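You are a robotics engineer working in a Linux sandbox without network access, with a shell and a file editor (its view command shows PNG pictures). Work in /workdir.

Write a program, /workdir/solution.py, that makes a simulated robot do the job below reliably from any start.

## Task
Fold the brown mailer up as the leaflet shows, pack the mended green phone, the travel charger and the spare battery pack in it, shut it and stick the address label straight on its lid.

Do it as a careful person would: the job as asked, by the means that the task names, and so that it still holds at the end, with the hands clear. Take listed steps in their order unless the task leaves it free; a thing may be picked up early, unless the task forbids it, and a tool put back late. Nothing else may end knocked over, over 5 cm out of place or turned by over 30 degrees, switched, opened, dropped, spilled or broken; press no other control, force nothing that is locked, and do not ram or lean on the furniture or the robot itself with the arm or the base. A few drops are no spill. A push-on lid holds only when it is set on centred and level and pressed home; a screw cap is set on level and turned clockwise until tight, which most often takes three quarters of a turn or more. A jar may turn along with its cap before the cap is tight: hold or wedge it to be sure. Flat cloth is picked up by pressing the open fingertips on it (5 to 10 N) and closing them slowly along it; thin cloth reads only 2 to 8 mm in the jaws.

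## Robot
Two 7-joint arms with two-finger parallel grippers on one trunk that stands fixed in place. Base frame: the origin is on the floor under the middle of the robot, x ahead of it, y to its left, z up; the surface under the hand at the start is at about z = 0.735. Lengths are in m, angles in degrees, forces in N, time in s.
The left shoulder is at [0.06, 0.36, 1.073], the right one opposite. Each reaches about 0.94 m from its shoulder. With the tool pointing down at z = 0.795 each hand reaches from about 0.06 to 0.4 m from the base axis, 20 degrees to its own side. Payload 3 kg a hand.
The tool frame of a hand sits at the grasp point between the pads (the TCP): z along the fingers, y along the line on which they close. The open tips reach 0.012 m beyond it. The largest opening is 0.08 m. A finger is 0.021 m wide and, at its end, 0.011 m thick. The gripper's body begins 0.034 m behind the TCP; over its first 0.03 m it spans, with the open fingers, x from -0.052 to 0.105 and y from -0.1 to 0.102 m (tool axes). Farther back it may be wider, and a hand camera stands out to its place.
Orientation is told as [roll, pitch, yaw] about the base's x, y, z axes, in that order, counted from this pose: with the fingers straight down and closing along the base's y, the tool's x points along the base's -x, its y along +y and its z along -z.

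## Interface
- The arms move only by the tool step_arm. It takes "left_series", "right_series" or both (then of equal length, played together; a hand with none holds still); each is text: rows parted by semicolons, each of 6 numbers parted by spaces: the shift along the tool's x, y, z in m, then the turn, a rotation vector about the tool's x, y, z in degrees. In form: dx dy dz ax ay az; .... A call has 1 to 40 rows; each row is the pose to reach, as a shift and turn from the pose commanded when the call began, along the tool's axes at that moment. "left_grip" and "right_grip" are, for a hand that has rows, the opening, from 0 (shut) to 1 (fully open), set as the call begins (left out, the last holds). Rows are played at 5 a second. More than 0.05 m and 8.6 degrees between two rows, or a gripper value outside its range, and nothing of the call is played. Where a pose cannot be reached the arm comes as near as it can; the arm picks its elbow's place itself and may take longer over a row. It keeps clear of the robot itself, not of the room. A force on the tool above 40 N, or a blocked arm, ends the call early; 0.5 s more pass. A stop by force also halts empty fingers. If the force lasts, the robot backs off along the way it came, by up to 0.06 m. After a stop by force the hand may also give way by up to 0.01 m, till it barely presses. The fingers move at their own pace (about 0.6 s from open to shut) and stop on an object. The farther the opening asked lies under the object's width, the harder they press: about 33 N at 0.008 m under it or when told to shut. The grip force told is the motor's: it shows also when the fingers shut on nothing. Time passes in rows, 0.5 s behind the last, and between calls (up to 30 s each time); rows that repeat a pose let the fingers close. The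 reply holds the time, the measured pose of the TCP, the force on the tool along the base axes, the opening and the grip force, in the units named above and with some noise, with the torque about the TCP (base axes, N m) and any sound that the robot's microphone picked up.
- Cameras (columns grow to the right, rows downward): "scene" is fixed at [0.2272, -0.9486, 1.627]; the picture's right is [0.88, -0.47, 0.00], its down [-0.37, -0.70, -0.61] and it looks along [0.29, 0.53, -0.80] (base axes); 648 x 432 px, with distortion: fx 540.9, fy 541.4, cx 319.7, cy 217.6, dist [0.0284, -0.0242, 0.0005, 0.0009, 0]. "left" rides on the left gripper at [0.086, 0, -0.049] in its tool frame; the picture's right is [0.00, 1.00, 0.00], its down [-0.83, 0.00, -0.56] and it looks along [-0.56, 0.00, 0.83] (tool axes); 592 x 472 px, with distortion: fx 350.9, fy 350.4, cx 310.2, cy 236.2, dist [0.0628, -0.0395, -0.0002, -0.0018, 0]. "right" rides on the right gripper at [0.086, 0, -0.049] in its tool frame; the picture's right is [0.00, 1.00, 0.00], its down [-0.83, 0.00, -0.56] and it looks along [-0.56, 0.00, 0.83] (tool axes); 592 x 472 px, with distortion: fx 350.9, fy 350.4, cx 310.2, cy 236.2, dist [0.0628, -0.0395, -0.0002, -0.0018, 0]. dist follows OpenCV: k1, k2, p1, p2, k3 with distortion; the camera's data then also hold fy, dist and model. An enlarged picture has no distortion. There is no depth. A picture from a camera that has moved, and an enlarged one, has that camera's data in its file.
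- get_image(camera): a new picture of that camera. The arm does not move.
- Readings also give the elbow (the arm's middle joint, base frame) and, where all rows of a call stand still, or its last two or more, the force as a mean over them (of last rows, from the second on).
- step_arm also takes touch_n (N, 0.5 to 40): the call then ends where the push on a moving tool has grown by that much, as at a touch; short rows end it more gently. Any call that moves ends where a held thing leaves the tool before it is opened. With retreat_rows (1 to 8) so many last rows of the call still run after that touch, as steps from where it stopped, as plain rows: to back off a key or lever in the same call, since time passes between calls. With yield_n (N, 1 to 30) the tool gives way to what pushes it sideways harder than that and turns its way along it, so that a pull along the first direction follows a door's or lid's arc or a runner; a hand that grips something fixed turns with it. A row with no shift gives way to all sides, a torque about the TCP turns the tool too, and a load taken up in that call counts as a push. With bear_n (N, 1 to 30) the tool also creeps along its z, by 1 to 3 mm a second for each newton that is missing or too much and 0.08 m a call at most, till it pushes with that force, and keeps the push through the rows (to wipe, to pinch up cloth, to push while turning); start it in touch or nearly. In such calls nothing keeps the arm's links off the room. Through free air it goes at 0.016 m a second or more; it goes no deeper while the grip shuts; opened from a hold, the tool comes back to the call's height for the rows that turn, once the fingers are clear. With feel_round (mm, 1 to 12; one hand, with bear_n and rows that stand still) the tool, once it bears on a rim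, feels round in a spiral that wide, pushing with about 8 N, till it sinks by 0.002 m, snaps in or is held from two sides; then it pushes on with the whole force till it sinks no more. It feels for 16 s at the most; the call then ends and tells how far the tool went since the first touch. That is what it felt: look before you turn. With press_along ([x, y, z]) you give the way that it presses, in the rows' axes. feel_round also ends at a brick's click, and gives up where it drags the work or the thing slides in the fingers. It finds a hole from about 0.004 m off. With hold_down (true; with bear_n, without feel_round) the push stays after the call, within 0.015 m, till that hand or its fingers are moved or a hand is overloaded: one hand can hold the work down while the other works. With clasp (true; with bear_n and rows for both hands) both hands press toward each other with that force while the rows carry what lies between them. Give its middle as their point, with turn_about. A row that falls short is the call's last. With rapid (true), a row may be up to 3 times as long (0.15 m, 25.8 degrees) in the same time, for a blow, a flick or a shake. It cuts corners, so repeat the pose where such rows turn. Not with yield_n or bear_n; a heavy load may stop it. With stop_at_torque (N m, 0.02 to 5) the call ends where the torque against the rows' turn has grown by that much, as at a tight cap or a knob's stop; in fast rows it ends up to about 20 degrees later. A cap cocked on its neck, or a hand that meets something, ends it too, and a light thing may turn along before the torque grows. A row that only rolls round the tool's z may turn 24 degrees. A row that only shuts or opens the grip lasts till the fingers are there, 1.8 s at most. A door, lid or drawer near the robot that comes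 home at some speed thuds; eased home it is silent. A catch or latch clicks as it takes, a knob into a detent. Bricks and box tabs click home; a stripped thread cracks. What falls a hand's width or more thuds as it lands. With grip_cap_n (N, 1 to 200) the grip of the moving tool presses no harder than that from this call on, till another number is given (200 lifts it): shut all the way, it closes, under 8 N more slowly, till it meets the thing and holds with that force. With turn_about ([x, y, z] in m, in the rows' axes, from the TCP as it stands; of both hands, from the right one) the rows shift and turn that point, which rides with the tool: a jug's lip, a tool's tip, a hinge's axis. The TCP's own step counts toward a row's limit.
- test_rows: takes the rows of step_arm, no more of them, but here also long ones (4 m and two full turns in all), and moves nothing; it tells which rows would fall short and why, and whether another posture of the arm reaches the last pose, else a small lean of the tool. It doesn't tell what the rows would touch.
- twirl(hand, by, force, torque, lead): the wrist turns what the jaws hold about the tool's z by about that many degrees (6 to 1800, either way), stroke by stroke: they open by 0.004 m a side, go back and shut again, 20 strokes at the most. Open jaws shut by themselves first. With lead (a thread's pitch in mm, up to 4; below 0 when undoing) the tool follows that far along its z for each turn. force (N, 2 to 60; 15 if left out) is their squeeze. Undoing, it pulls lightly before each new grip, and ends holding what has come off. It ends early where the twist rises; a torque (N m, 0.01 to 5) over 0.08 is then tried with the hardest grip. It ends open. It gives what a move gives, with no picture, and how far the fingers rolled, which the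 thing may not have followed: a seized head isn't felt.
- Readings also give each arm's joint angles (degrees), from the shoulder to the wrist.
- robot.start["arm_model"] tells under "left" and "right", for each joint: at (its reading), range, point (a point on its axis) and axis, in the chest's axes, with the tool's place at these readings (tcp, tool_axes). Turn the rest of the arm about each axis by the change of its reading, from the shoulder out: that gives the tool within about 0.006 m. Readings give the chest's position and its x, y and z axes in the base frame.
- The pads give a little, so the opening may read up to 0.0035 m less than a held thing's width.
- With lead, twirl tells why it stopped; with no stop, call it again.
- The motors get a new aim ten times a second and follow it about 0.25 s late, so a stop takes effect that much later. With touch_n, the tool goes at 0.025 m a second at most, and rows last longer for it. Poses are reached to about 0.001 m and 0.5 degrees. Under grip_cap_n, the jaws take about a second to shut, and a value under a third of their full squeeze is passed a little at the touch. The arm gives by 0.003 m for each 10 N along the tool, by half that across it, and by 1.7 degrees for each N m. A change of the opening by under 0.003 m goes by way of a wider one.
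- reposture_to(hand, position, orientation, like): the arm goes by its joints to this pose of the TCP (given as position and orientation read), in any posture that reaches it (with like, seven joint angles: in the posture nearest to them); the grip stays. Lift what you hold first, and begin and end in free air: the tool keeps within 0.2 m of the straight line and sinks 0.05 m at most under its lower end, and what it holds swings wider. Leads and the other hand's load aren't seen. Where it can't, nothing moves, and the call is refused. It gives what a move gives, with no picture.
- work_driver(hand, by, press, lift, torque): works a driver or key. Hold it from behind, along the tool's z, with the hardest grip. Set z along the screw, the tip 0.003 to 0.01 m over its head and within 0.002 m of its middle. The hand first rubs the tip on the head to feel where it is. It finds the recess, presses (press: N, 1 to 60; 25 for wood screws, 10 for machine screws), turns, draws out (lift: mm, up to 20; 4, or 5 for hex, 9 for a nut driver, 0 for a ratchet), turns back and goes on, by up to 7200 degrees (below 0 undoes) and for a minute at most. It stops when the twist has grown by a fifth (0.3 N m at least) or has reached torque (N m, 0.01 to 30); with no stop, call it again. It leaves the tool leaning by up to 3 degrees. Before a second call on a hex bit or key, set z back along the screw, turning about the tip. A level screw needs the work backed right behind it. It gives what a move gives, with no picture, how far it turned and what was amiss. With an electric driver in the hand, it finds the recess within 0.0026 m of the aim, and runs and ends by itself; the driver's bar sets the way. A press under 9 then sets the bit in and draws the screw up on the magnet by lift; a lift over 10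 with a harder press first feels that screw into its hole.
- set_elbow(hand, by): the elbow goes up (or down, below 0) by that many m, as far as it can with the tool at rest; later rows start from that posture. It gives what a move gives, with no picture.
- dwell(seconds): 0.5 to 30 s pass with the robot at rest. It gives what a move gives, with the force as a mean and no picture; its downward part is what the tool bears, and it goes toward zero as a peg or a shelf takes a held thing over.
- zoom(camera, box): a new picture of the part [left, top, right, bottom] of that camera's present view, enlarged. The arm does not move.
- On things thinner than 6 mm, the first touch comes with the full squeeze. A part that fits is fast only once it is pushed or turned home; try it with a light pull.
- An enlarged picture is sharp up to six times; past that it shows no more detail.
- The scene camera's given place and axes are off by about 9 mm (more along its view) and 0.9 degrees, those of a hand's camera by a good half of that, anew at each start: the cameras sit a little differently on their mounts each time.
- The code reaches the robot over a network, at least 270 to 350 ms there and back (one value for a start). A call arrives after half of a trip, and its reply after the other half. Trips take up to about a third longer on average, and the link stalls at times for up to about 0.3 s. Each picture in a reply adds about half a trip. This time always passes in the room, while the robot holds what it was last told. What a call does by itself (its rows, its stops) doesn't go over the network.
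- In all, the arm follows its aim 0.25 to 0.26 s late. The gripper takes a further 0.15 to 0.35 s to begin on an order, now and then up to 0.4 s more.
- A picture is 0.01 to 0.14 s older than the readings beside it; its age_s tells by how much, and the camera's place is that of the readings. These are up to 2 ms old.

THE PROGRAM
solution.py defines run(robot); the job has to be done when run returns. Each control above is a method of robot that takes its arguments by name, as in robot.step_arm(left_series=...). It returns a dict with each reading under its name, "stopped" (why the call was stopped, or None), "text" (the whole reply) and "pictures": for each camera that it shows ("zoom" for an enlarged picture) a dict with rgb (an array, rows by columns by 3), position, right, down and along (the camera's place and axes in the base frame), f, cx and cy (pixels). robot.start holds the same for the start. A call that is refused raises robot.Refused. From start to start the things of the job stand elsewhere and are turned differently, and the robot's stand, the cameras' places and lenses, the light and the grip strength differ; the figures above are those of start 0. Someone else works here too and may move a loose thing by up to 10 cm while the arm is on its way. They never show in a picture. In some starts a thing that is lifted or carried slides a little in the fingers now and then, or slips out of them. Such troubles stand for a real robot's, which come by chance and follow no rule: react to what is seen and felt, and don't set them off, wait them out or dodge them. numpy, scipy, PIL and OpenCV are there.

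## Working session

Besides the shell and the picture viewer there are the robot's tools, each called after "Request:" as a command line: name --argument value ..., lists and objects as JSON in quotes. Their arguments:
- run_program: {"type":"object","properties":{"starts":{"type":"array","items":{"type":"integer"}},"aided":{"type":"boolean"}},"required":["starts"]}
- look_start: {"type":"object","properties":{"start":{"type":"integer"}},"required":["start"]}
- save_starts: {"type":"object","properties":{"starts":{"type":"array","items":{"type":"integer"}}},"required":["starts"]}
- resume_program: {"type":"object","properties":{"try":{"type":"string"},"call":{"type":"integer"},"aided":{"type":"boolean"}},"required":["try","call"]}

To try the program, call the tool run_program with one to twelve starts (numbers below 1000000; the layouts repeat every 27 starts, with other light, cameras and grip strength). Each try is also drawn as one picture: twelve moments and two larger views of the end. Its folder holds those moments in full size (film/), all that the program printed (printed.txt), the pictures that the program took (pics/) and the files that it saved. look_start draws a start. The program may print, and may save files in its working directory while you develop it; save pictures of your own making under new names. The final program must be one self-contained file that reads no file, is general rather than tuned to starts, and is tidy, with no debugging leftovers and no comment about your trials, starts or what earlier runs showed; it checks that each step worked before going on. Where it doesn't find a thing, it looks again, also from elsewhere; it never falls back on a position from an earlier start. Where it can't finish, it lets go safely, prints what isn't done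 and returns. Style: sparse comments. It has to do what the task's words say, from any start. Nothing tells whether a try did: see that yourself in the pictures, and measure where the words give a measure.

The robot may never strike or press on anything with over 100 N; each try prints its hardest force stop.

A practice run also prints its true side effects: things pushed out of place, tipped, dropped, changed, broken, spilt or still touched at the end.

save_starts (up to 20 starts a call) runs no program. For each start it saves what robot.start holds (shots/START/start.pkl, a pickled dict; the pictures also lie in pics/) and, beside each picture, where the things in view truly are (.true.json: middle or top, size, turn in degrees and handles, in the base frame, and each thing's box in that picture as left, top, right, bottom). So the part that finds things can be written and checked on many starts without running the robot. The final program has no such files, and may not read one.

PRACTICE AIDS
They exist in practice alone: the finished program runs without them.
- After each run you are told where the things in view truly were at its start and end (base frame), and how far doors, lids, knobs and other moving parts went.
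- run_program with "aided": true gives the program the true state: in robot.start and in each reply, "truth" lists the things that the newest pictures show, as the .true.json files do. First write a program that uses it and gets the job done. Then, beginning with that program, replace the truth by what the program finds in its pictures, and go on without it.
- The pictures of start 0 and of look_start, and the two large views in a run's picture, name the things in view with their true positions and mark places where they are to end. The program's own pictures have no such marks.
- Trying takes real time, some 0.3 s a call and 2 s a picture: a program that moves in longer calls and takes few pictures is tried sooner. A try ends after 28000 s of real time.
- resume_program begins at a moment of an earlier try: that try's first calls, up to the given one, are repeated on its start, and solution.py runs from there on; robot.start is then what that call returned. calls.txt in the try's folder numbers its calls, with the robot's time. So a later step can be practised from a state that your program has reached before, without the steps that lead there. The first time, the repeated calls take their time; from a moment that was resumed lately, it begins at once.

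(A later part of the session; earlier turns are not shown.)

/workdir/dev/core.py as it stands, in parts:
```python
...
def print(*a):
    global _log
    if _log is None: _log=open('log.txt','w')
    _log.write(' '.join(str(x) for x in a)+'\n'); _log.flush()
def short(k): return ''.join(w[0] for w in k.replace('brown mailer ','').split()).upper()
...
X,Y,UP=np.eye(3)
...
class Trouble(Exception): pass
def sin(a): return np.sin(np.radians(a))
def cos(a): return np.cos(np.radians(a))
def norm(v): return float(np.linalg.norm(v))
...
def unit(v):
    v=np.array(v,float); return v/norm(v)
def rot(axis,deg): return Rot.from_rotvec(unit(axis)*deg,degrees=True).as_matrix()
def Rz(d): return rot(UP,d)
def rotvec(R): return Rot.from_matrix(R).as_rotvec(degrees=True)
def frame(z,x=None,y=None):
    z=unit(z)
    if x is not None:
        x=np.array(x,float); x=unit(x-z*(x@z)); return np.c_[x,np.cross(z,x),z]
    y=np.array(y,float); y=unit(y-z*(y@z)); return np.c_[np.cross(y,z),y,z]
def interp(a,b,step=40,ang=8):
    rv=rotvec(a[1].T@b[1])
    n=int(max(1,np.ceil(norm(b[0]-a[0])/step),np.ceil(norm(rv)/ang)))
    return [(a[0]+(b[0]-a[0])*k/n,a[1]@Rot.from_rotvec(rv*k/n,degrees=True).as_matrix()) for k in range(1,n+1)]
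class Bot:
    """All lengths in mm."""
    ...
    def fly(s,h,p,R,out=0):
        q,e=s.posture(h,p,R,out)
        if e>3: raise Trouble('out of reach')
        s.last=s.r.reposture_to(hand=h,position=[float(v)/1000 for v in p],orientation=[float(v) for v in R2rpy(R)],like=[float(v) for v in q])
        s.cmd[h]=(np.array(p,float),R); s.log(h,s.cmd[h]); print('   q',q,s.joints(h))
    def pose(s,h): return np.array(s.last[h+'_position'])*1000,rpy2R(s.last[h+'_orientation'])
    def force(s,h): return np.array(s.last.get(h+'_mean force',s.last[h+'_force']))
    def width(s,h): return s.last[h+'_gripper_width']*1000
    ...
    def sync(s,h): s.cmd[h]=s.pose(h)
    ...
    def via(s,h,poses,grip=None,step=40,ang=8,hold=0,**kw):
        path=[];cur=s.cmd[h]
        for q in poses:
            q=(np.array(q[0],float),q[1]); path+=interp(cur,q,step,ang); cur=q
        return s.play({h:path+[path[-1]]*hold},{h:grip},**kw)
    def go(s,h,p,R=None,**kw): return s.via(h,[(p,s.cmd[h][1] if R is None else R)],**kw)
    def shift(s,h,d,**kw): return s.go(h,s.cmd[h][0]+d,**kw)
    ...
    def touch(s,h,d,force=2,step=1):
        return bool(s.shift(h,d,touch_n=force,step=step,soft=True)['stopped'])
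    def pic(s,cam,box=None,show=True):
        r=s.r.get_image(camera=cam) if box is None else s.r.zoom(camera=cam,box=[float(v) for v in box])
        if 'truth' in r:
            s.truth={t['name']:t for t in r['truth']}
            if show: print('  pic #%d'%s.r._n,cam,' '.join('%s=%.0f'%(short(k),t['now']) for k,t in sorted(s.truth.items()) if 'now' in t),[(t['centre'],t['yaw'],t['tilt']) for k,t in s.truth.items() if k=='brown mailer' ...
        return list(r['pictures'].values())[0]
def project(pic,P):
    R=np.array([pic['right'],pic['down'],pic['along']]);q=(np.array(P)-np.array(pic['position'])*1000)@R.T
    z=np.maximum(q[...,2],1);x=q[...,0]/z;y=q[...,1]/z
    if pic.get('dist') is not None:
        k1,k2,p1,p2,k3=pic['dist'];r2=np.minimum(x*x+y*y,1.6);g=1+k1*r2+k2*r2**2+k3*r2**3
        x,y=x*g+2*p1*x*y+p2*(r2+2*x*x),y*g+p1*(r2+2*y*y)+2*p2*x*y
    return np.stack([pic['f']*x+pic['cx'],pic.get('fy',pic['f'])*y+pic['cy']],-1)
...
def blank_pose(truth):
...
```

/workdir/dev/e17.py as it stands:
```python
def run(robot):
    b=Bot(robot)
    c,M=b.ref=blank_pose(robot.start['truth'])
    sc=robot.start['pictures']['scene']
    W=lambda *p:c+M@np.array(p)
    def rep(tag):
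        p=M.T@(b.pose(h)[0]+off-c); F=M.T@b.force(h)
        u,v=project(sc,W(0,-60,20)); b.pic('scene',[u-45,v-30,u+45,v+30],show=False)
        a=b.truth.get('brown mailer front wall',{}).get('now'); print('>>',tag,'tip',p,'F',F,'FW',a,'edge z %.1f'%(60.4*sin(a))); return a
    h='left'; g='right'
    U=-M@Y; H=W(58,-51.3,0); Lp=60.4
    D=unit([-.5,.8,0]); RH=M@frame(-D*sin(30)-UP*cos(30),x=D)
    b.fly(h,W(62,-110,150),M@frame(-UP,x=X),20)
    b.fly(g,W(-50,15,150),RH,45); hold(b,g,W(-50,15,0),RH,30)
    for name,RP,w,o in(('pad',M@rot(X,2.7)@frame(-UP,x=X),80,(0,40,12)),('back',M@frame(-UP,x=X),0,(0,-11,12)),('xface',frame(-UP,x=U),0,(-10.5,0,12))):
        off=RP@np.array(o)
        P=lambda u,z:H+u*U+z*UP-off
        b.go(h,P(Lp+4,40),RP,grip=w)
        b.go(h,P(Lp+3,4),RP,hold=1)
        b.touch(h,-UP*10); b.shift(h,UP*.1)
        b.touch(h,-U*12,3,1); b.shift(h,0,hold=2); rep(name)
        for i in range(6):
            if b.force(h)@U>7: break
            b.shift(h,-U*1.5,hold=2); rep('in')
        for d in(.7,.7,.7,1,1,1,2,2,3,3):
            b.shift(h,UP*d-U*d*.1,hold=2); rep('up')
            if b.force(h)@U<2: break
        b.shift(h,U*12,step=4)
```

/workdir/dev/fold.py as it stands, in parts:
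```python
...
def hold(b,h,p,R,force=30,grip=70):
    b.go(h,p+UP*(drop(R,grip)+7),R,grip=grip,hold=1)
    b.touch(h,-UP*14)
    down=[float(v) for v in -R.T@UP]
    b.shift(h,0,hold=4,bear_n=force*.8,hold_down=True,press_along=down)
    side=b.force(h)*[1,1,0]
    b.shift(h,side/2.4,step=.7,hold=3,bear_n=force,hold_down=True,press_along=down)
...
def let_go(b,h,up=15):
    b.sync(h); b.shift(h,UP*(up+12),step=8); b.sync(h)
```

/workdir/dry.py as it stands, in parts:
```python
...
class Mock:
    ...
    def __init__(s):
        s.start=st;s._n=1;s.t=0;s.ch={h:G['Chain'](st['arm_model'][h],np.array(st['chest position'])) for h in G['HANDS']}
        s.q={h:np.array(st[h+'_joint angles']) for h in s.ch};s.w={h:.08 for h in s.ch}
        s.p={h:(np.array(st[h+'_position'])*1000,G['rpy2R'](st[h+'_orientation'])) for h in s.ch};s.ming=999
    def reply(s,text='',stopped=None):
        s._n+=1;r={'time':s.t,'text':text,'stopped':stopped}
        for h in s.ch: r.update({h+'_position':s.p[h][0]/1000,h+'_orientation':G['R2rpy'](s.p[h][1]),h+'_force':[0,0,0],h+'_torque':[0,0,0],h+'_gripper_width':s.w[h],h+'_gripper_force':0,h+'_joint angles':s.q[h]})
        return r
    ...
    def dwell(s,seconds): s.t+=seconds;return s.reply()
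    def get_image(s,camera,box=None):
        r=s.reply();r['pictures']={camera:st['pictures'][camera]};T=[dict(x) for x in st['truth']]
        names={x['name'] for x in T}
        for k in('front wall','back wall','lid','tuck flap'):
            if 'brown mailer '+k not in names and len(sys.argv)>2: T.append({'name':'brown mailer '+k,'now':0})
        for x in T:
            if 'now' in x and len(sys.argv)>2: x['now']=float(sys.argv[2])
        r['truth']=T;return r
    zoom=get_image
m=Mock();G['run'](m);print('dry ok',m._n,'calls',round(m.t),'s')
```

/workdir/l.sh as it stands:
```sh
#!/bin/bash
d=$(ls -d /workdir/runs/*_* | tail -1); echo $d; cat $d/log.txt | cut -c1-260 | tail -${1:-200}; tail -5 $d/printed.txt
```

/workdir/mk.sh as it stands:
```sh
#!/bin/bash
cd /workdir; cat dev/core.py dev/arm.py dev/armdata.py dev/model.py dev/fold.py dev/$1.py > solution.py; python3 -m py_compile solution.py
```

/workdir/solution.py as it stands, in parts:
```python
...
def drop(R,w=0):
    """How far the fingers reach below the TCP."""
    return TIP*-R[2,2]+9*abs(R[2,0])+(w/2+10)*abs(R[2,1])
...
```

```bash
cd /workdir && python3 - <<'E'
s=open('dev/e17.py').read()
a=s.index("    for name,RP")
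s=s[:a]+"""    K={'pad':(M@rot(X,2.7)@frame(-UP,x=X),80,(0,40,12)),'back':(M@frame(-UP,x=X),0,(0,-11,12))}
    for name,v,F in(('back',.4,9),('back',1,9),('back',2.5,9),('back',1,14),('back',2.5,14),('back',.4,5),('pad',.4,9),('pad',1,9),('pad',2.5,9),('pad',1,14)):
        RP,w,o=K[name]; off=RP@np.array(o)
        P=lambda u,z:H+u*U+z*UP-off
        b.go(h,P(Lp+4,15),RP,grip=w)
        b.go(h,P(Lp+2,3),RP,hold=1)
        b.touch(h,-UP*10)
        b.touch(h,-U*12,3,1); b.shift(h,0,hold=2)
        for i in range(5):
            d=F-b.force(h)@U
            if d<1.5: break
            b.shift(h,-U*min(d/1.7,4),step=1,hold=2)
        rep('%s v=%.1f F=%d start'%(name,v,F))
        b.shift(h,UP*11-U*1,step=v,hold=2); rep('      end')
        b.shift(h,U*(F/1.7+6)-UP*3,step=4); b.sync(h)
"""
open('dev/e18.py','w').write(s)
E
./mk.sh e18; python3 dry.py 7 150 2>&1 | tail -2
```

```text
!! call 147 ['left'] ik 0 gap 35 [array([ 31.1,  63.9,  24.6,  70.3, -25.1,  51.1,  10.6])]
dry ok 147 calls 283 s
```

Request:
run_program --starts '[7]' --aided true

```text
start 7: the program ran to its end; ended at 222 s after 123 calls; force stops 0; side effects: pk box is still touched; picture: runs/049_start7/film.png
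truly, at the start (base frame, m): brown mailer middle [0.547, -0.282, 0.738], turned 132.0 degrees; mended green phone middle [0.558, -0.632, 0.743], turned 1.0 degrees; brown mailer inside top [0.544, -0.285, 0.74], turned 132.0 degrees; travel charger middle [0.399, -0.657, 0.745], turned 134.0 degrees; spare battery pack middle [0.644, -0.739, 0.743], turned 92.0 degrees; address label middle [0.466, 0.021, 0.81], turned -95.0 degrees; brown mailer right front ear middle [0.533, -0.145, 0.738], turned to -0.0 degrees (shut 90.0, open 0.0); label feeder middle [0.509, 0.017, 0.772], turned -95.0 degrees; brown mailer front wall middle [0.608, -0.228, 0.738], turned to 0.0 degrees (shut 90.0, open 0.0); brown mailer left lid wing middle [0.495, -0.468, 0.738], turned to 0.0 degrees (shut 90.0, open 0.0); brown mailer right outer wall middle [0.465, -0.189, 0.738], turned to -0.0 degrees (shut 90.0, open 0.0); brown mailer tuck flap middle [0.368, -0.441, 0.738], turned to -0.0 degrees (shut 90.0, open 0.0); brown mailer right wall top middle [0.442, -0.164, 0.738], turned to -0.0 degrees (shut 90.0, open 0.0); brown mailer lid middle [0.425, -0.39, 0.738], turned to -0.0 degrees (shut 90.0, open 0.0); brown mailer right inner wall middle [0.421, -0.139, 0.738], turned to -0.0 degrees (shut 90.0, open 0.0); brown mailer left back ear middle [0.561, -0.42, 0.738], turned to 0.0 degrees (shut 90.0, open 0.0)
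truly, at the end (base frame, m): brown mailer middle [0.545, -0.284, 0.738], turned 133.0 degrees; mended green phone middle [0.558, -0.632, 0.743], turned 1.0 degrees; brown mailer inside top [0.542, -0.287, 0.74], turned 133.0 degrees; travel charger middle [0.399, -0.657, 0.745], turned 134.0 degrees; spare battery pack middle [0.644, -0.739, 0.743], turned 92.0 degrees; address label middle [0.466, 0.021, 0.81], turned -95.0 degrees; brown mailer front wall middle [0.604, -0.228, 0.739], turned to 0.2 degrees (shut 90.0, open 0.0); brown mailer right front ear middle [0.526, -0.147, 0.739], turned to -0.0 degrees (shut 90.0, open 0.0); brown mailer left outer wall middle [0.63, -0.374, 0.739], turned to 0.1 degrees (shut 90.0, open 0.0); brown mailer back wall middle [0.485, -0.34, 0.739], turned to 0.1 degrees (shut 90.0, open 0.0); brown mailer left back ear middle [0.563, -0.421, 0.739], turned to 0.1 degrees (shut 90.0, open 0.0); brown mailer right outer wall middle [0.46, -0.194, 0.739], turned to 0.0 degrees (shut 90.0, open 0.0); brown mailer left wall top middle [0.653, -0.399, 0.739], turned to -0.0 degrees (shut 90.0, open 0.0); brown mailer left front ear middle [0.68, -0.311, 0.739], turned to 0.0 degrees (shut 90.0, open 0.0); brown mailer right wall top middle [0.436, -0.169, 0.739], turned to -0.0 degrees (shut 90.0, open 0.0); brown mailer left inner wall middle [0.676, -0.423, 0.739], turned to -0.0 degrees (shut 90.0, open 0.0)
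truly, parts that move: brown mailer right front ear turns from 90 (shut) to 0 (open) degrees: -0 at the start, -0 to -0 on the way, -0 at the end; brown mailer front wall turns from 90 (shut) to 0 (open) degrees: 0 at the start, 0 to 10.1 on the way, 0.2 at the end; brown mailer left lid wing turns from 90 (shut) to 0 (open) degrees: 0 at the start, 0 to 0 on the way, 0 at the end; brown mailer right outer wall turns from 90 (shut) to 0 (open) degrees: -0 at the start, -0 to -0 on the way, 0 at the end; brown mailer tuck flap turns from 90 (shut) to 0 (open) degrees: -0 at the start, -0 to -0 on the way, -0 at the end; brown mailer right wall top turns from 90 (shut) to 0 (open) degrees: -0 at the start, -0 to -0 on the way, -0 at the end; brown mailer lid turns from 90 (shut) to 0 (open) degrees: -0 at the start, -0.1 to -0 on the way, -0.1 at the end; brown mailer right inner wall turns from 90 (shut) to 0 (open) degrees: -0 at the start, -0 to -0 on the way, -0 at the end
```

```bash
cd /workdir && ./l.sh 999 | grep '>>' | cut -c1-130
```

```text
>> back v=0.4 F=9 start tip [  58.5 -110.9   -1.3] F [ 2.6 -8.6  1.4] FW -0.0 edge z -0.0
>>       end tip [  59.  -109.2    8.3] F [ 0.2 -8.3 -1.7] FW 8.9 edge z 9.3
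>> back v=1.0 F=9 start tip [  58.3 -110.1   -1.3] F [-0.4 -8.1  2.9] FW 0.1 edge z 0.1
>>       end tip [  58.9 -108.3    7.8] F [-1.3 -8.1 -1.4] FW 8.9 edge z 9.3
>> back v=2.5 F=9 start tip [  57.3 -109.3   -1.1] F [-1.8 -9.9  1.4] FW 0.3 edge z 0.3
>>       end tip [  57.7 -107.1    8.2] F [-2.1 -8.  -1.5] FW 9.4 edge z 9.9
>> back v=1.0 F=14 start tip [  57.7 -108.5   -0.8] F [  2.3 -13.1   0.1] FW 0.2 edge z 0.2
>>       end tip [  58.  -106.     9.5] F [  1.8 -14.4  -1. ] FW 10.1 edge z 10.6
>> back v=2.5 F=14 start tip [  58.1 -107.7   -1.2] F [  3.1 -14.8   4.2] FW 0.1 edge z 0.1
>>       end tip [  58.9 -105.8    6.9] F [  0.6 -13.6  -0.7] FW 7.9 edge z 8.3
>> back v=0.4 F=5 start tip [  57.3 -107.8   -1.6] F [-1.2 -4.4  0.8] FW 0.3 edge z 0.3
>>       end tip [  57.7 -107.     7.2] F [-1.  -3.6 -2.2] FW 8.4 edge z 8.8
>> pad v=0.4 F=9 start tip [  57.6 -108.5   -1.3] F [ 0.8 -9.4 -0.4] FW 0.4 edge z 0.4
>>       end tip [  57.7 -107.9    7.7] F [-0.9 -8.4 -1.1] FW 8.8 edge z 9.2
>> pad v=1.0 F=9 start tip [  57.3 -108.5   -0.9] F [-0.4 -8.7  0.7] FW 0.0 edge z 0.0
>>       end tip [  57.8 -102.5   10.6] F [-0.2  0.1  0.1] FW 0.3 edge z 0.3
>> pad v=2.5 F=9 start tip [  57.2 -108.7   -1.1] F [-0.5 -8.6  0.9] FW 0.0 edge z 0.0
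>>       end tip [  57.7 -101.8    9.5] F [ 0.1  0.1 -0. ] FW 0.2 edge z 0.2
>> pad v=1.0 F=14 start tip [  58.5 -108.2   -1.6] F [ -0.  -14.8   2. ] FW 0.1 edge z 0.1
>>       end tip [  58.8 -106.4    8.2] F [  4.3 -16.4  -0.3] FW 9.4 edge z 9.9
```

```bash
cd /workdir && cat > dev/e19.py <<'E'
def run(robot):
    b=Bot(robot)
    c,M=b.ref=blank_pose(robot.start['truth'])
    sc=robot.start['pictures']['scene']
    W=lambda *p:c+M@np.array(p)
    def rep(tag=''):
        p=M.T@(b.pose(h)[0]-c); F=M.T@b.force(h)
        u,v=project(sc,W(0,-60,20)); b.pic('scene',[u-45,v-30,u+45,v+30],show=False)
        a=b.truth.get('brown mailer front wall',{}).get('now'); print('>>',tag,'tcp',p,'F',F,'FW',a,b.truth['brown mailer']['centre'],b.truth['brown mailer']['tilt']); return a
    h='left'; g='right'
    U=-M@Y; H=W(40,-51.3,0); Lp=60.4
    RP=M@frame(-UP,x=X); D=unit([-.3,.9,0]); RH=M@frame(-D*sin(30)-UP*cos(30),x=D)
    P=lambda u,z:H+(u+11)*U+(z+12)*UP
    b.fly(h,P(Lp+5,150),RP,20)
    b.fly(g,W(-20,25,150),RH,45); hold(b,g,W(-20,25,0),RH,30)
    for i in range(3):
        b.go(h,P(Lp+4,20),RP,grip=0)
        b.go(h,P(Lp+2,3),RP,hold=1)
        b.touch(h,-UP*10)
        b.touch(h,-U*12,3,1); b.shift(h,0,hold=2); p1=b.pose(h)[0]
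        for i in range(5):
            d=11-b.force(h)@U
            if d<1.5: break
            b.shift(h,-U*min(d/1.7,4),step=1,hold=2)
        p0=b.cmd[h][0]; rep('start')
        b.via(h,[(p0+U*Lp*(cos(a)-1)+UP*Lp*sin(a),RP) for a in np.arange(1.5,30.1,1.5)],hold=2); rep('up')
        b.via(h,[(P(Lp*cos(x),Lp*sin(x)+1)+U*(2+(30-x)*.15),RP) for x in np.arange(27,-.1,-4.5)],hold=1)
        if rep('rest')>3: break
    else: return
    d=(p1-P(Lp,0))*[1,1,0]; print(M.T@d)
    def arc2(a):
        if a<=90:
            return d+P(Lp*cos(a)+1.5*sin(a)-np.interp(a,[0,30,60,90],[4,3,.5,0]),Lp*sin(a)-np.interp(a,[8,45,90],[7,8,10]))
        r=50; return d+P(r*cos(a)+1.5*sin(a),r*sin(a)-1.5*cos(a))
    t0=8
    for t,wait in ((45,0),(70,0),(90,0),(90,30),(110,0),(130,0),(150,0),(168,0)):
        if t==70:
            let_go(b,g); hold(b,g,W(-45,150,0),RH,30)
        b.via(h,[(arc2(x),RP) for x in np.arange(t0,t,3)]+[(arc2(t),RP)],hold=5)
        if rep('to %d'%t)<t-25: return
        if wait:
            robot.dwell(seconds=wait); b.shift(h,0,hold=4); rep('waited')
        t0=max(8,int(.6*(t-14))-8)
        b.via(h,[(arc2(x),RP) for x in np.arange(t,t0,-10)]+[(arc2(t0)+U*7,RP)],hold=1); a=rep('   rest')
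    b.shift(h,UP*60)
    back=lambda a:P(50*cos(a)-1.5*sin(a)-22,50*sin(a)+1.5*cos(a))
    for t in(60,35,10):
        b.go(h,back(a+15)+UP*50); b.go(h,back(a+15))
        b.via(h,[(back(x),RP) for x in np.arange(a+10,t,-5)]+[(back(t),RP)],hold=5); rep('back to %d'%t)
        b.via(h,[(back(x),RP) for x in np.arange(t,a+10,10)],hold=1); a=rep('   rest'); b.shift(h,UP*50)
E
./mk.sh e19; python3 dry.py 7 150 2>&1 | tail -5
```

```text
!! call 21 ['left'] ik 0 gap 37 [array([ 30.3,  68.8,  21.8,  60. , -24.9,  55.3,   4.9])]
!! call 23 ['left'] ik 0 gap 27 [array([ 31.6,  64.3,  22.7,  63.6, -24.6,  56.5,   7.6])]
!! call 25 ['left'] ik 0 gap 27 [array([ 30.9,  68.3,  21.8,  60.7, -24.9,  55.2,   5.7])]
!! call 27 ['right'] ik 0 gap 34 [array([-63.4,  49.3,  46.4, 139.2, -64.4,   3.7, -24.8])]
dry ok 84 calls 210 s
```

```bash
cd /workdir && sed -i 's/H=W(40,-51.3,0)/H=W(55,-51.3,0)/; s/W(-20,25,/W(-38,20,/g; s/D=unit(\[-.3,.9,0\])/D=unit([-.5,.8,0])/' dev/e19.py && ./mk.sh e19; python3 dry.py 7 150 2>&1 | tail -5
```

```text
dry ok 84 calls 210 s
```

Request:
run_program --starts '[7]' --aided true

```text
start 7: the program ran to its end; ended at 202 s after 81 calls; force stops 0; side effects: pk box lid is still touched; pk box left dust is still touched; picture: runs/050_start7/film.png
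truly, at the start (base frame, m): brown mailer middle [0.547, -0.282, 0.738], turned 132.0 degrees; mended green phone middle [0.558, -0.632, 0.743], turned 1.0 degrees; brown mailer inside top [0.544, -0.285, 0.74], turned 132.0 degrees; travel charger middle [0.399, -0.657, 0.745], turned 134.0 degrees; spare battery pack middle [0.644, -0.739, 0.743], turned 92.0 degrees; address label middle [0.466, 0.021, 0.81], turned -95.0 degrees; brown mailer right front ear middle [0.533, -0.145, 0.738], turned to -0.0 degrees (shut 90.0, open 0.0); label feeder middle [0.509, 0.017, 0.772], turned -95.0 degrees; brown mailer front wall middle [0.608, -0.228, 0.738], turned to 0.0 degrees (shut 90.0, open 0.0); brown mailer left lid wing middle [0.495, -0.468, 0.738], turned to 0.0 degrees (shut 90.0, open 0.0); brown mailer right outer wall middle [0.465, -0.189, 0.738], turned to -0.0 degrees (shut 90.0, open 0.0); brown mailer tuck flap middle [0.368, -0.441, 0.738], turned to -0.0 degrees (shut 90.0, open 0.0); brown mailer right wall top middle [0.442, -0.164, 0.738], turned to -0.0 degrees (shut 90.0, open 0.0); brown mailer lid middle [0.425, -0.39, 0.738], turned to -0.0 degrees (shut 90.0, open 0.0); brown mailer right inner wall middle [0.421, -0.139, 0.738], turned to -0.0 degrees (shut 90.0, open 0.0); brown mailer left back ear middle [0.561, -0.42, 0.738], turned to 0.0 degrees (shut 90.0, open 0.0)
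truly, at the end (base frame, m): brown mailer middle [0.546, -0.283, 0.739], turned 132.0 degrees; mended green phone middle [0.558, -0.632, 0.743], turned 1.0 degrees; brown mailer inside top [0.543, -0.286, 0.741], turned 132.0 degrees; travel charger middle [0.399, -0.657, 0.745], turned 134.0 degrees; spare battery pack middle [0.644, -0.739, 0.743], turned 92.0 degrees; address label middle [0.466, 0.021, 0.81], turned -95.0 degrees; brown mailer lid middle [0.426, -0.392, 0.738], turned to 0.5 degrees (shut 90.0, open 0.0); brown mailer left lid wing middle [0.495, -0.469, 0.739], turned to 0.6 degrees (shut 90.0, open 0.0); brown mailer back wall middle [0.485, -0.338, 0.739], turned to -0.4 degrees (shut 90.0, open 0.0); brown mailer left back ear middle [0.562, -0.42, 0.739], turned to 0.2 degrees (shut 90.0, open 0.0); brown mailer tuck flap middle [0.369, -0.443, 0.739], turned to 0.1 degrees (shut 90.0, open 0.0); brown mailer front wall middle [0.603, -0.232, 0.757], turned to 36.9 degrees (shut 90.0, open 0.0); brown mailer right front ear middle [0.528, -0.149, 0.755], turned to -5.2 degrees (shut 90.0, open 0.0); brown mailer right outer wall middle [0.464, -0.191, 0.739], turned to -0.0 degrees (shut 90.0, open 0.0); brown mailer right lid wing middle [0.356, -0.314, 0.739], turned to 0.2 degrees (shut 90.0, open 0.0); brown mailer right wall top middle [0.441, -0.165, 0.739], turned to 0.0 degrees (shut 90.0, open 0.0)
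truly, parts that move: brown mailer right front ear turns from 90 (shut) to 0 (open) degrees: -0 at the start, -31 to -0 on the way, -5.2 at the end; brown mailer front wall turns from 90 (shut) to 0 (open) degrees: 0 at the start, 0 to 150.6 on the way, 36.9 at the end; brown mailer left lid wing turns from 90 (shut) to 0 (open) degrees: 0 at the start, 0 to 0.6 on the way, 0.6 at the end; brown mailer right outer wall turns from 90 (shut) to 0 (open) degrees: -0 at the start, -0 to -0 on the way, -0 at the end; brown mailer tuck flap turns from 90 (shut) to 0 (open) degrees: -0 at the start, -0 to 0.1 on the way, 0.1 at the end; brown mailer right wall top turns from 90 (shut) to 0 (open) degrees: -0 at the start, -0 to -0 on the way, 0 at the end; brown mailer lid turns from 90 (shut) to 0 (open) degrees: -0 at the start, -0 to 1.1 on the way, 0.5 at the end; brown mailer right inner wall turns from 90 (shut) to 0 (open) degrees: -0 at the start, -0 to -0 on the way, -0 at the end
```

```bash
cd /workdir && ./l.sh 999 | grep '>>\|stop\|reach' | cut -c1-150
```

```text
>> start tcp [  55.7 -121.8   10.9] F [  2.3 -10.3  -0.2] FW 0.0 [0.547, -0.282, 0.738] 0
>> up tcp [  56.5 -113.2   40.4] F [  1.8 -10.1   0.6] FW 29.2 [0.547, -0.283, 0.738] 0
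>> rest tcp [  55.8 -130.4   14.3] F [ 0.4 -0.4  1.7] FW 10.0 [0.546, -0.283, 0.738] 0
>> to 45 tcp [  56.7 -106.2   45.6] F [ 0.9 -3.4 -1.7] FW 42.0 [0.547, -0.283, 0.738] 0
>>    rest tcp [  56.3 -125.7   15. ] F [0.6 0.1 1.7] FW 14.7 [0.547, -0.283, 0.738] 0
>> to 70 tcp [ 56.2 -86.5  59.8] F [ 3.5 -4.5  1.8] FW 62.6 [0.546, -0.283, 0.741] 3
>>    rest tcp [  56.  -122.9   28.6] F [-0.3  0.1 -0.3] FW 31.6 [0.547, -0.283, 0.739] 0
>> to 90 tcp [ 55.9 -65.   62.6] F [-0.4 -2.8  2.6] FW 87.1 [0.546, -0.283, 0.739] 0
>>    rest tcp [  56.5 -117.1   39.4] F [-0.6 -0.4 -0.8] FW 45.5 [0.546, -0.283, 0.739] 0
>> to 90 tcp [ 56.5 -64.9  60.9] F [-0.6 -2.4  2.2] FW 87.4 [0.546, -0.283, 0.739] 0
>> waited tcp [ 56.7 -64.9  60.7] F [ 0.1 -1.9  1.1] FW 87.4 [0.546, -0.283, 0.739] 0
>>    rest tcp [  57.  -117.2   40.3] F [ 0.3  0.4 -0.3] FW 45.8 [0.546, -0.283, 0.739] 0
>> to 110 tcp [ 56.6 -47.3  59.9] F [ 2.1 -2.2  3.4] FW 106.8 [0.546, -0.283, 0.739] 0
>>    rest tcp [  55.7 -109.5   48.3] F [-0.   0.6  1.5] FW 57.0 [0.546, -0.283, 0.739] 0
>> to 130 tcp [ 56.7 -31.   51.7] F [-1.4 -2.4  1.8] FW 128.0 [0.546, -0.283, 0.739] 0
>>    rest tcp [ 57.  -99.3  56.9] F [-0.2 -0.2 -0.5] FW 71.0 [0.546, -0.283, 0.739] 0
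>> to 150 tcp [ 56.  -22.4  41.9] F [ 2.8 -6.7  8.4] FW 142.7 [0.546, -0.283, 0.738] 0
>>    rest tcp [ 56.5 -88.   58.6] F [0.  0.  0.8] FW 81.3 [0.546, -0.283, 0.739] 0
>> to 168 tcp [ 56.8 -17.9  34.7] F [17.6 -9.6 27.4] FW 150.6 [0.546, -0.283, 0.738] 0
>>    rest tcp [ 55.5 -77.8  61.5] F [-0.1  0.8 -0.5] FW 87.5 [0.546, -0.283, 0.739] 0
>> back to 60 tcp [ 56.  -64.7  55.7] F [0.5 0.7 2.7] FW 55.9 [0.546, -0.283, 0.74] 1
>>    rest tcp [ 55.7 -39.9  60.5] F [ 0.2  0.9 -0.2] FW 69.6 [0.546, -0.283, 0.739] 0
>> back to 35 tcp [ 54.8 -81.8  41.5] F [1.1 0.8 0.7] FW 30.9 [0.546, -0.283, 0.74] 1
>>    rest tcp [ 55.2 -52.7  61.6] F [-0.3  0.5 -0.4] FW 56.2 [0.546, -0.283, 0.739] 0
>> back to 10 tcp [ 55.7 -90.8  23.2] F [-1.2  0.7  1.3] FW 11.1 [0.546, -0.283, 0.739] 0
>>    rest tcp [ 55.4 -64.3  55. ] F [-0.1 -0.2  0.1] FW 36.8 [0.546, -0.283, 0.739] 0
```

```bash
cd /workdir && cat > dev/fold.py <<'E'
TIP,BACK=12,11
def heading(a): return np.array([cos(a),sin(a),0.])
def lean(d,t,x=None):
    """Tool axes with the wrist leaning by t toward heading d and the camera toward heading x."""
    return rot(heading(d+90),t)@frame(-UP,x=heading(d if x is None else x))
def drop(R,w=0):
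    """How far the fingers reach below the TCP."""
    return TIP*-R[2,2]+9*abs(R[2,0])+(w/2+10)*abs(R[2,1])
def vec(*p): return np.array(p,float)
def span(a,b,step): return np.linspace(a,b,int(np.ceil(abs(b-a)/step))+1)
class Job:
    def __init__(s,robot):
        s.b=Bot(robot); s.sc=robot.start['pictures'].get('scene') if 'pictures' in robot.start else None
        if s.sc is None: s.sc=s.b.pic('scene',show=False)
        s.A={}; s.c=None
    def place(s,c,M): s.c,s.M=s.b.ref=np.array(c,float),M
    def T(s,p,R): return s.c+s.M@p,s.M@R
    def at(s,h): return s.M.T@(s.b.pose(h)[0]-s.c)
    def aim(s,h): return s.M.T@(s.b.cmd[h][0]-s.c),s.M.T@s.b.cmd[h][1]
    def F(s,h): return s.M.T@s.b.force(h)
    def via(s,h,poses,**kw): return s.b.via(h,[s.T(p,R) for p,R in poses],**kw)
    def go(s,h,p,R=None,**kw): return s.via(h,[(p,s.aim(h)[1] if R is None else R)],**kw)
    def shift(s,h,d,**kw): return s.b.shift(h,s.M@d,**kw)
    def touch(s,h,d,*a): return s.b.touch(h,s.M@d,*a)
    def fly(s,h,p,R,out=20): s.b.fly(h,*s.T(p,R),out)
    def rep(s,tag,*pts,half=60,fit=False):
        seen={}
        for P in pts:
            u,v=project(s.sc,s.c+s.M@vec(*P)); hh=half*2/3
            u=np.clip(u,half,648-half); v=np.clip(v,hh,432-hh)
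            s.b.pic('scene',[u-half,v-hh,u+half,v+hh],show=False); seen.update(s.b.truth)
        new={short(k):t['now'] for k,t in seen.items() if 'now' in t}; s.A.update(new); m=seen.get('brown mailer')
        if fit and m: s.place(*blank_pose(list(seen.values())))
        print('>>',tag,' '.join('%s=%.0f'%kv for kv in sorted(new.items()) if abs(kv[1])>.9),m and (m['centre'],m['yaw'],m['tilt']))
    def hold(s,h,p,R,force=30,grip=70):
        b=s.b; p=vec(*p)
        s.go(h,p+UP*(drop(R,grip)+9),R,grip=grip,hold=1)
        b.touch(h,-UP*16)
        down=[float(v) for v in -R.T@UP]
        b.shift(h,0,hold=4,bear_n=force*.8,hold_down=True,press_along=down)
        side=b.force(h)*[1,1,0]
        b.shift(h,side/2.4,step=.7,hold=3,bear_n=force,hold_down=True,press_along=down)
    def let_go(s,h,up=15):
        b=s.b; b.sync(h); b.shift(h,UP*(up+12),step=12); b.sync(h)
    def pry(s,h,H,U,L,R,ang,push,w=0,shrink=0):
        """Lifts a flat panel's edge by friction. H: a point of its hinge, U: outward, L: its length."""
        P=lambda u,z:H+(u+BACK+w/2)*U+(z+TIP)*UP
        for attempt in range(3):
            s.via(h,[(P(L+5,25),R),(P(L+3,3),R)],grip=w,hold=1)
            s.touch(h,-UP*12)
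            s.touch(h,-U*14,2.5,1); s.shift(h,UP*0,hold=2); p1=s.at(h)
            for i in range(5):
                d=push-s.F(h)@U
                if d<.15*push: break
                s.shift(h,-U*min(d/2,4),step=1,hold=2)
            p0=s.aim(h)[0]; off=(p1-P(L,0))*[1,1,0]
            arc=lambda a:U*((L-shrink*a/ang)*cos(a)-L)+UP*(L-shrink*a/ang)*sin(a)
            s.via(h,[(p0+arc(a),R) for a in np.r_[100/L*np.array([.4,1]),span(200/L,ang,130/L)]],hold=2)
            held=s.F(h)@U>1.2
            s.rep('pried %s'%held,H+U*L*.4+UP*20)
            s.via(h,[(P(0,0)+off+U*(L*cos(a)+1+(ang-a)*.3)+UP*(L*sin(a)+1),R) for a in span(ang*.9,ang*.1,500/L)])
            if held: return off
        raise Trouble('panel would not lift')
    def front_wall(s):
        h,g='left','right'; H=vec(55,-51.3,0); U=-Y; L=60.4
        R=lean(0,0); RH=lean(122,30)
        s.fly(h,H+U*80+UP*150,R); s.fly(g,vec(-38,20,150),RH,45); s.hold(g,(-38,20,0),RH)
        off=s.pry(h,H,U,L,R,42,11)
        s.let_go(g); s.hold(g,(-45,150,0),RH)
        P=lambda u,z:H+off+(u+BACK)*U+(z+TIP)*UP
        def arc(a):
            if a<=90: return P(L*cos(a)+1.5*sin(a)-np.interp(a,[15,30,60,90],[1,3,1,0]),L*sin(a)-np.interp(a,[15,45,90],[9,10,10]))
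            return P(50*cos(a)+1.5*sin(a),50*sin(a)-1.5*cos(a))
        s.via(h,[(arc(15)+U*6,R)]+[(arc(a),R) for a in span(15,135,4)])
        s.via(h,[(arc(a),R) for a in span(137,165,2)],touch_n=18); s.rep('FW bent',(0,-30,20))
        s.b.sync(h)
        s.via(h,[(arc(a),R) for a in span(135,80,12)]+[(arc(80)+UP*40,R)])
        s.let_go(g,100)
    def pinch(s,h,p,R,w=40,up=45):
        s.via(h,[(p-R[:,2]*up,R),(p,R)],grip=w,hold=1)
        s.shift(h,UP*0,grip=0,hold=4)
        if not 0.5<s.b.width(h)<14: raise Trouble('nothing between the fingers')
    def release(s,h,w=40,up=45):
        s.shift(h,UP*0,grip=w,hold=3); s.shift(h,-s.aim(h)[1][:,2]*up)
    def carry(s,h,c,yaw):
        p,R=s.aim(h); c=np.r_[c,s.c[2]]; y0=rotvec(s.M)[2]; turn=(yaw-y0+180)%360-180
        n=int(max(abs(turn)/4,norm(c-s.c)/12))+1
        s.b.via(h,[(s.c+(c-s.c)*k+Rz(y0+turn*k)@p,Rz(y0+turn*k)@R) for k in np.linspace(0,1,n+1)[1:]],hold=1)
        s.place(c,Rz(yaw))
    def back_wall(s):
        h,g='right','left'; H=vec(0,51.3,0); U=Y; L=215.7
        R=lean(0,0,0); RH=lean(-90,22)
        s.via(g,[(vec(0,25,100),RH)]); s.hold(g,(0,25,0),RH)
        s.fly(h,H+U*(L+16)+UP*150,R,30)
        off=s.pry(h,H,U,L,R,38,4.5,shrink=4); s.rep('lid rest',(0,150,20))
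        s.shift(h,vec(0,25,80))
E
cat > dev/e20.py <<'E'
def run(robot):
    j=Job(robot); j.place(*blank_pose(robot.start['truth']))
    j.front_wall(); j.rep('FW rest',(0,0,20),half=90,fit=True)
    j.b.shift('right',vec(0,-120,50))
    j.pinch('left',vec(28,-54,47),lean(0,0)); j.carry('left',(530,-220),175); j.release('left'); j.rep('carried',(0,0,20),half=90,fit=True)
    j.back_wall()
E
./mk.sh e20; sed -i "s/h+'_force':\[0,0,0\]/h+'_force':s.F/; s/s.start=st;/s.start=st;s.F=[0,0,0];/; s/h+'_gripper_width':s.w\[h\]/h+'_gripper_width':max(s.w[h],.002)/" dry.py; sed -i "s/^m=Mock();/if 'Job' in G: G['Job'].F=lambda s,h:np.array([20.,20.,20.])*np.sign(s.at(h)+1e-3)\nm=Mock();/" dry.py; python3 dry.py 7 2>&1 | tail
```

```text
!! call 34 ['left'] ik 8 gap 205 [array([ 43.1,  89.4,  31.2,  21.6, -10. ,  71.1, -91.1])]
!! call 35 ['left'] ik 10 gap 223 [array([ 44.8,  88.5,  21.7,  22.9,   0.1,  69.7, -92.8])]
!! call 36 ['left'] ik 10 gap 223 [array([ 44.8,  88.5,  21.6,  22.9,   0.2,  69.7, -92.9])]
!! call 37 ['left'] ik 10 gap 223 [array([ 44.8,  88.5,  21.6,  22.9,   0.2,  69.7, -92.9])]
dry ok 48 calls 116 s
```

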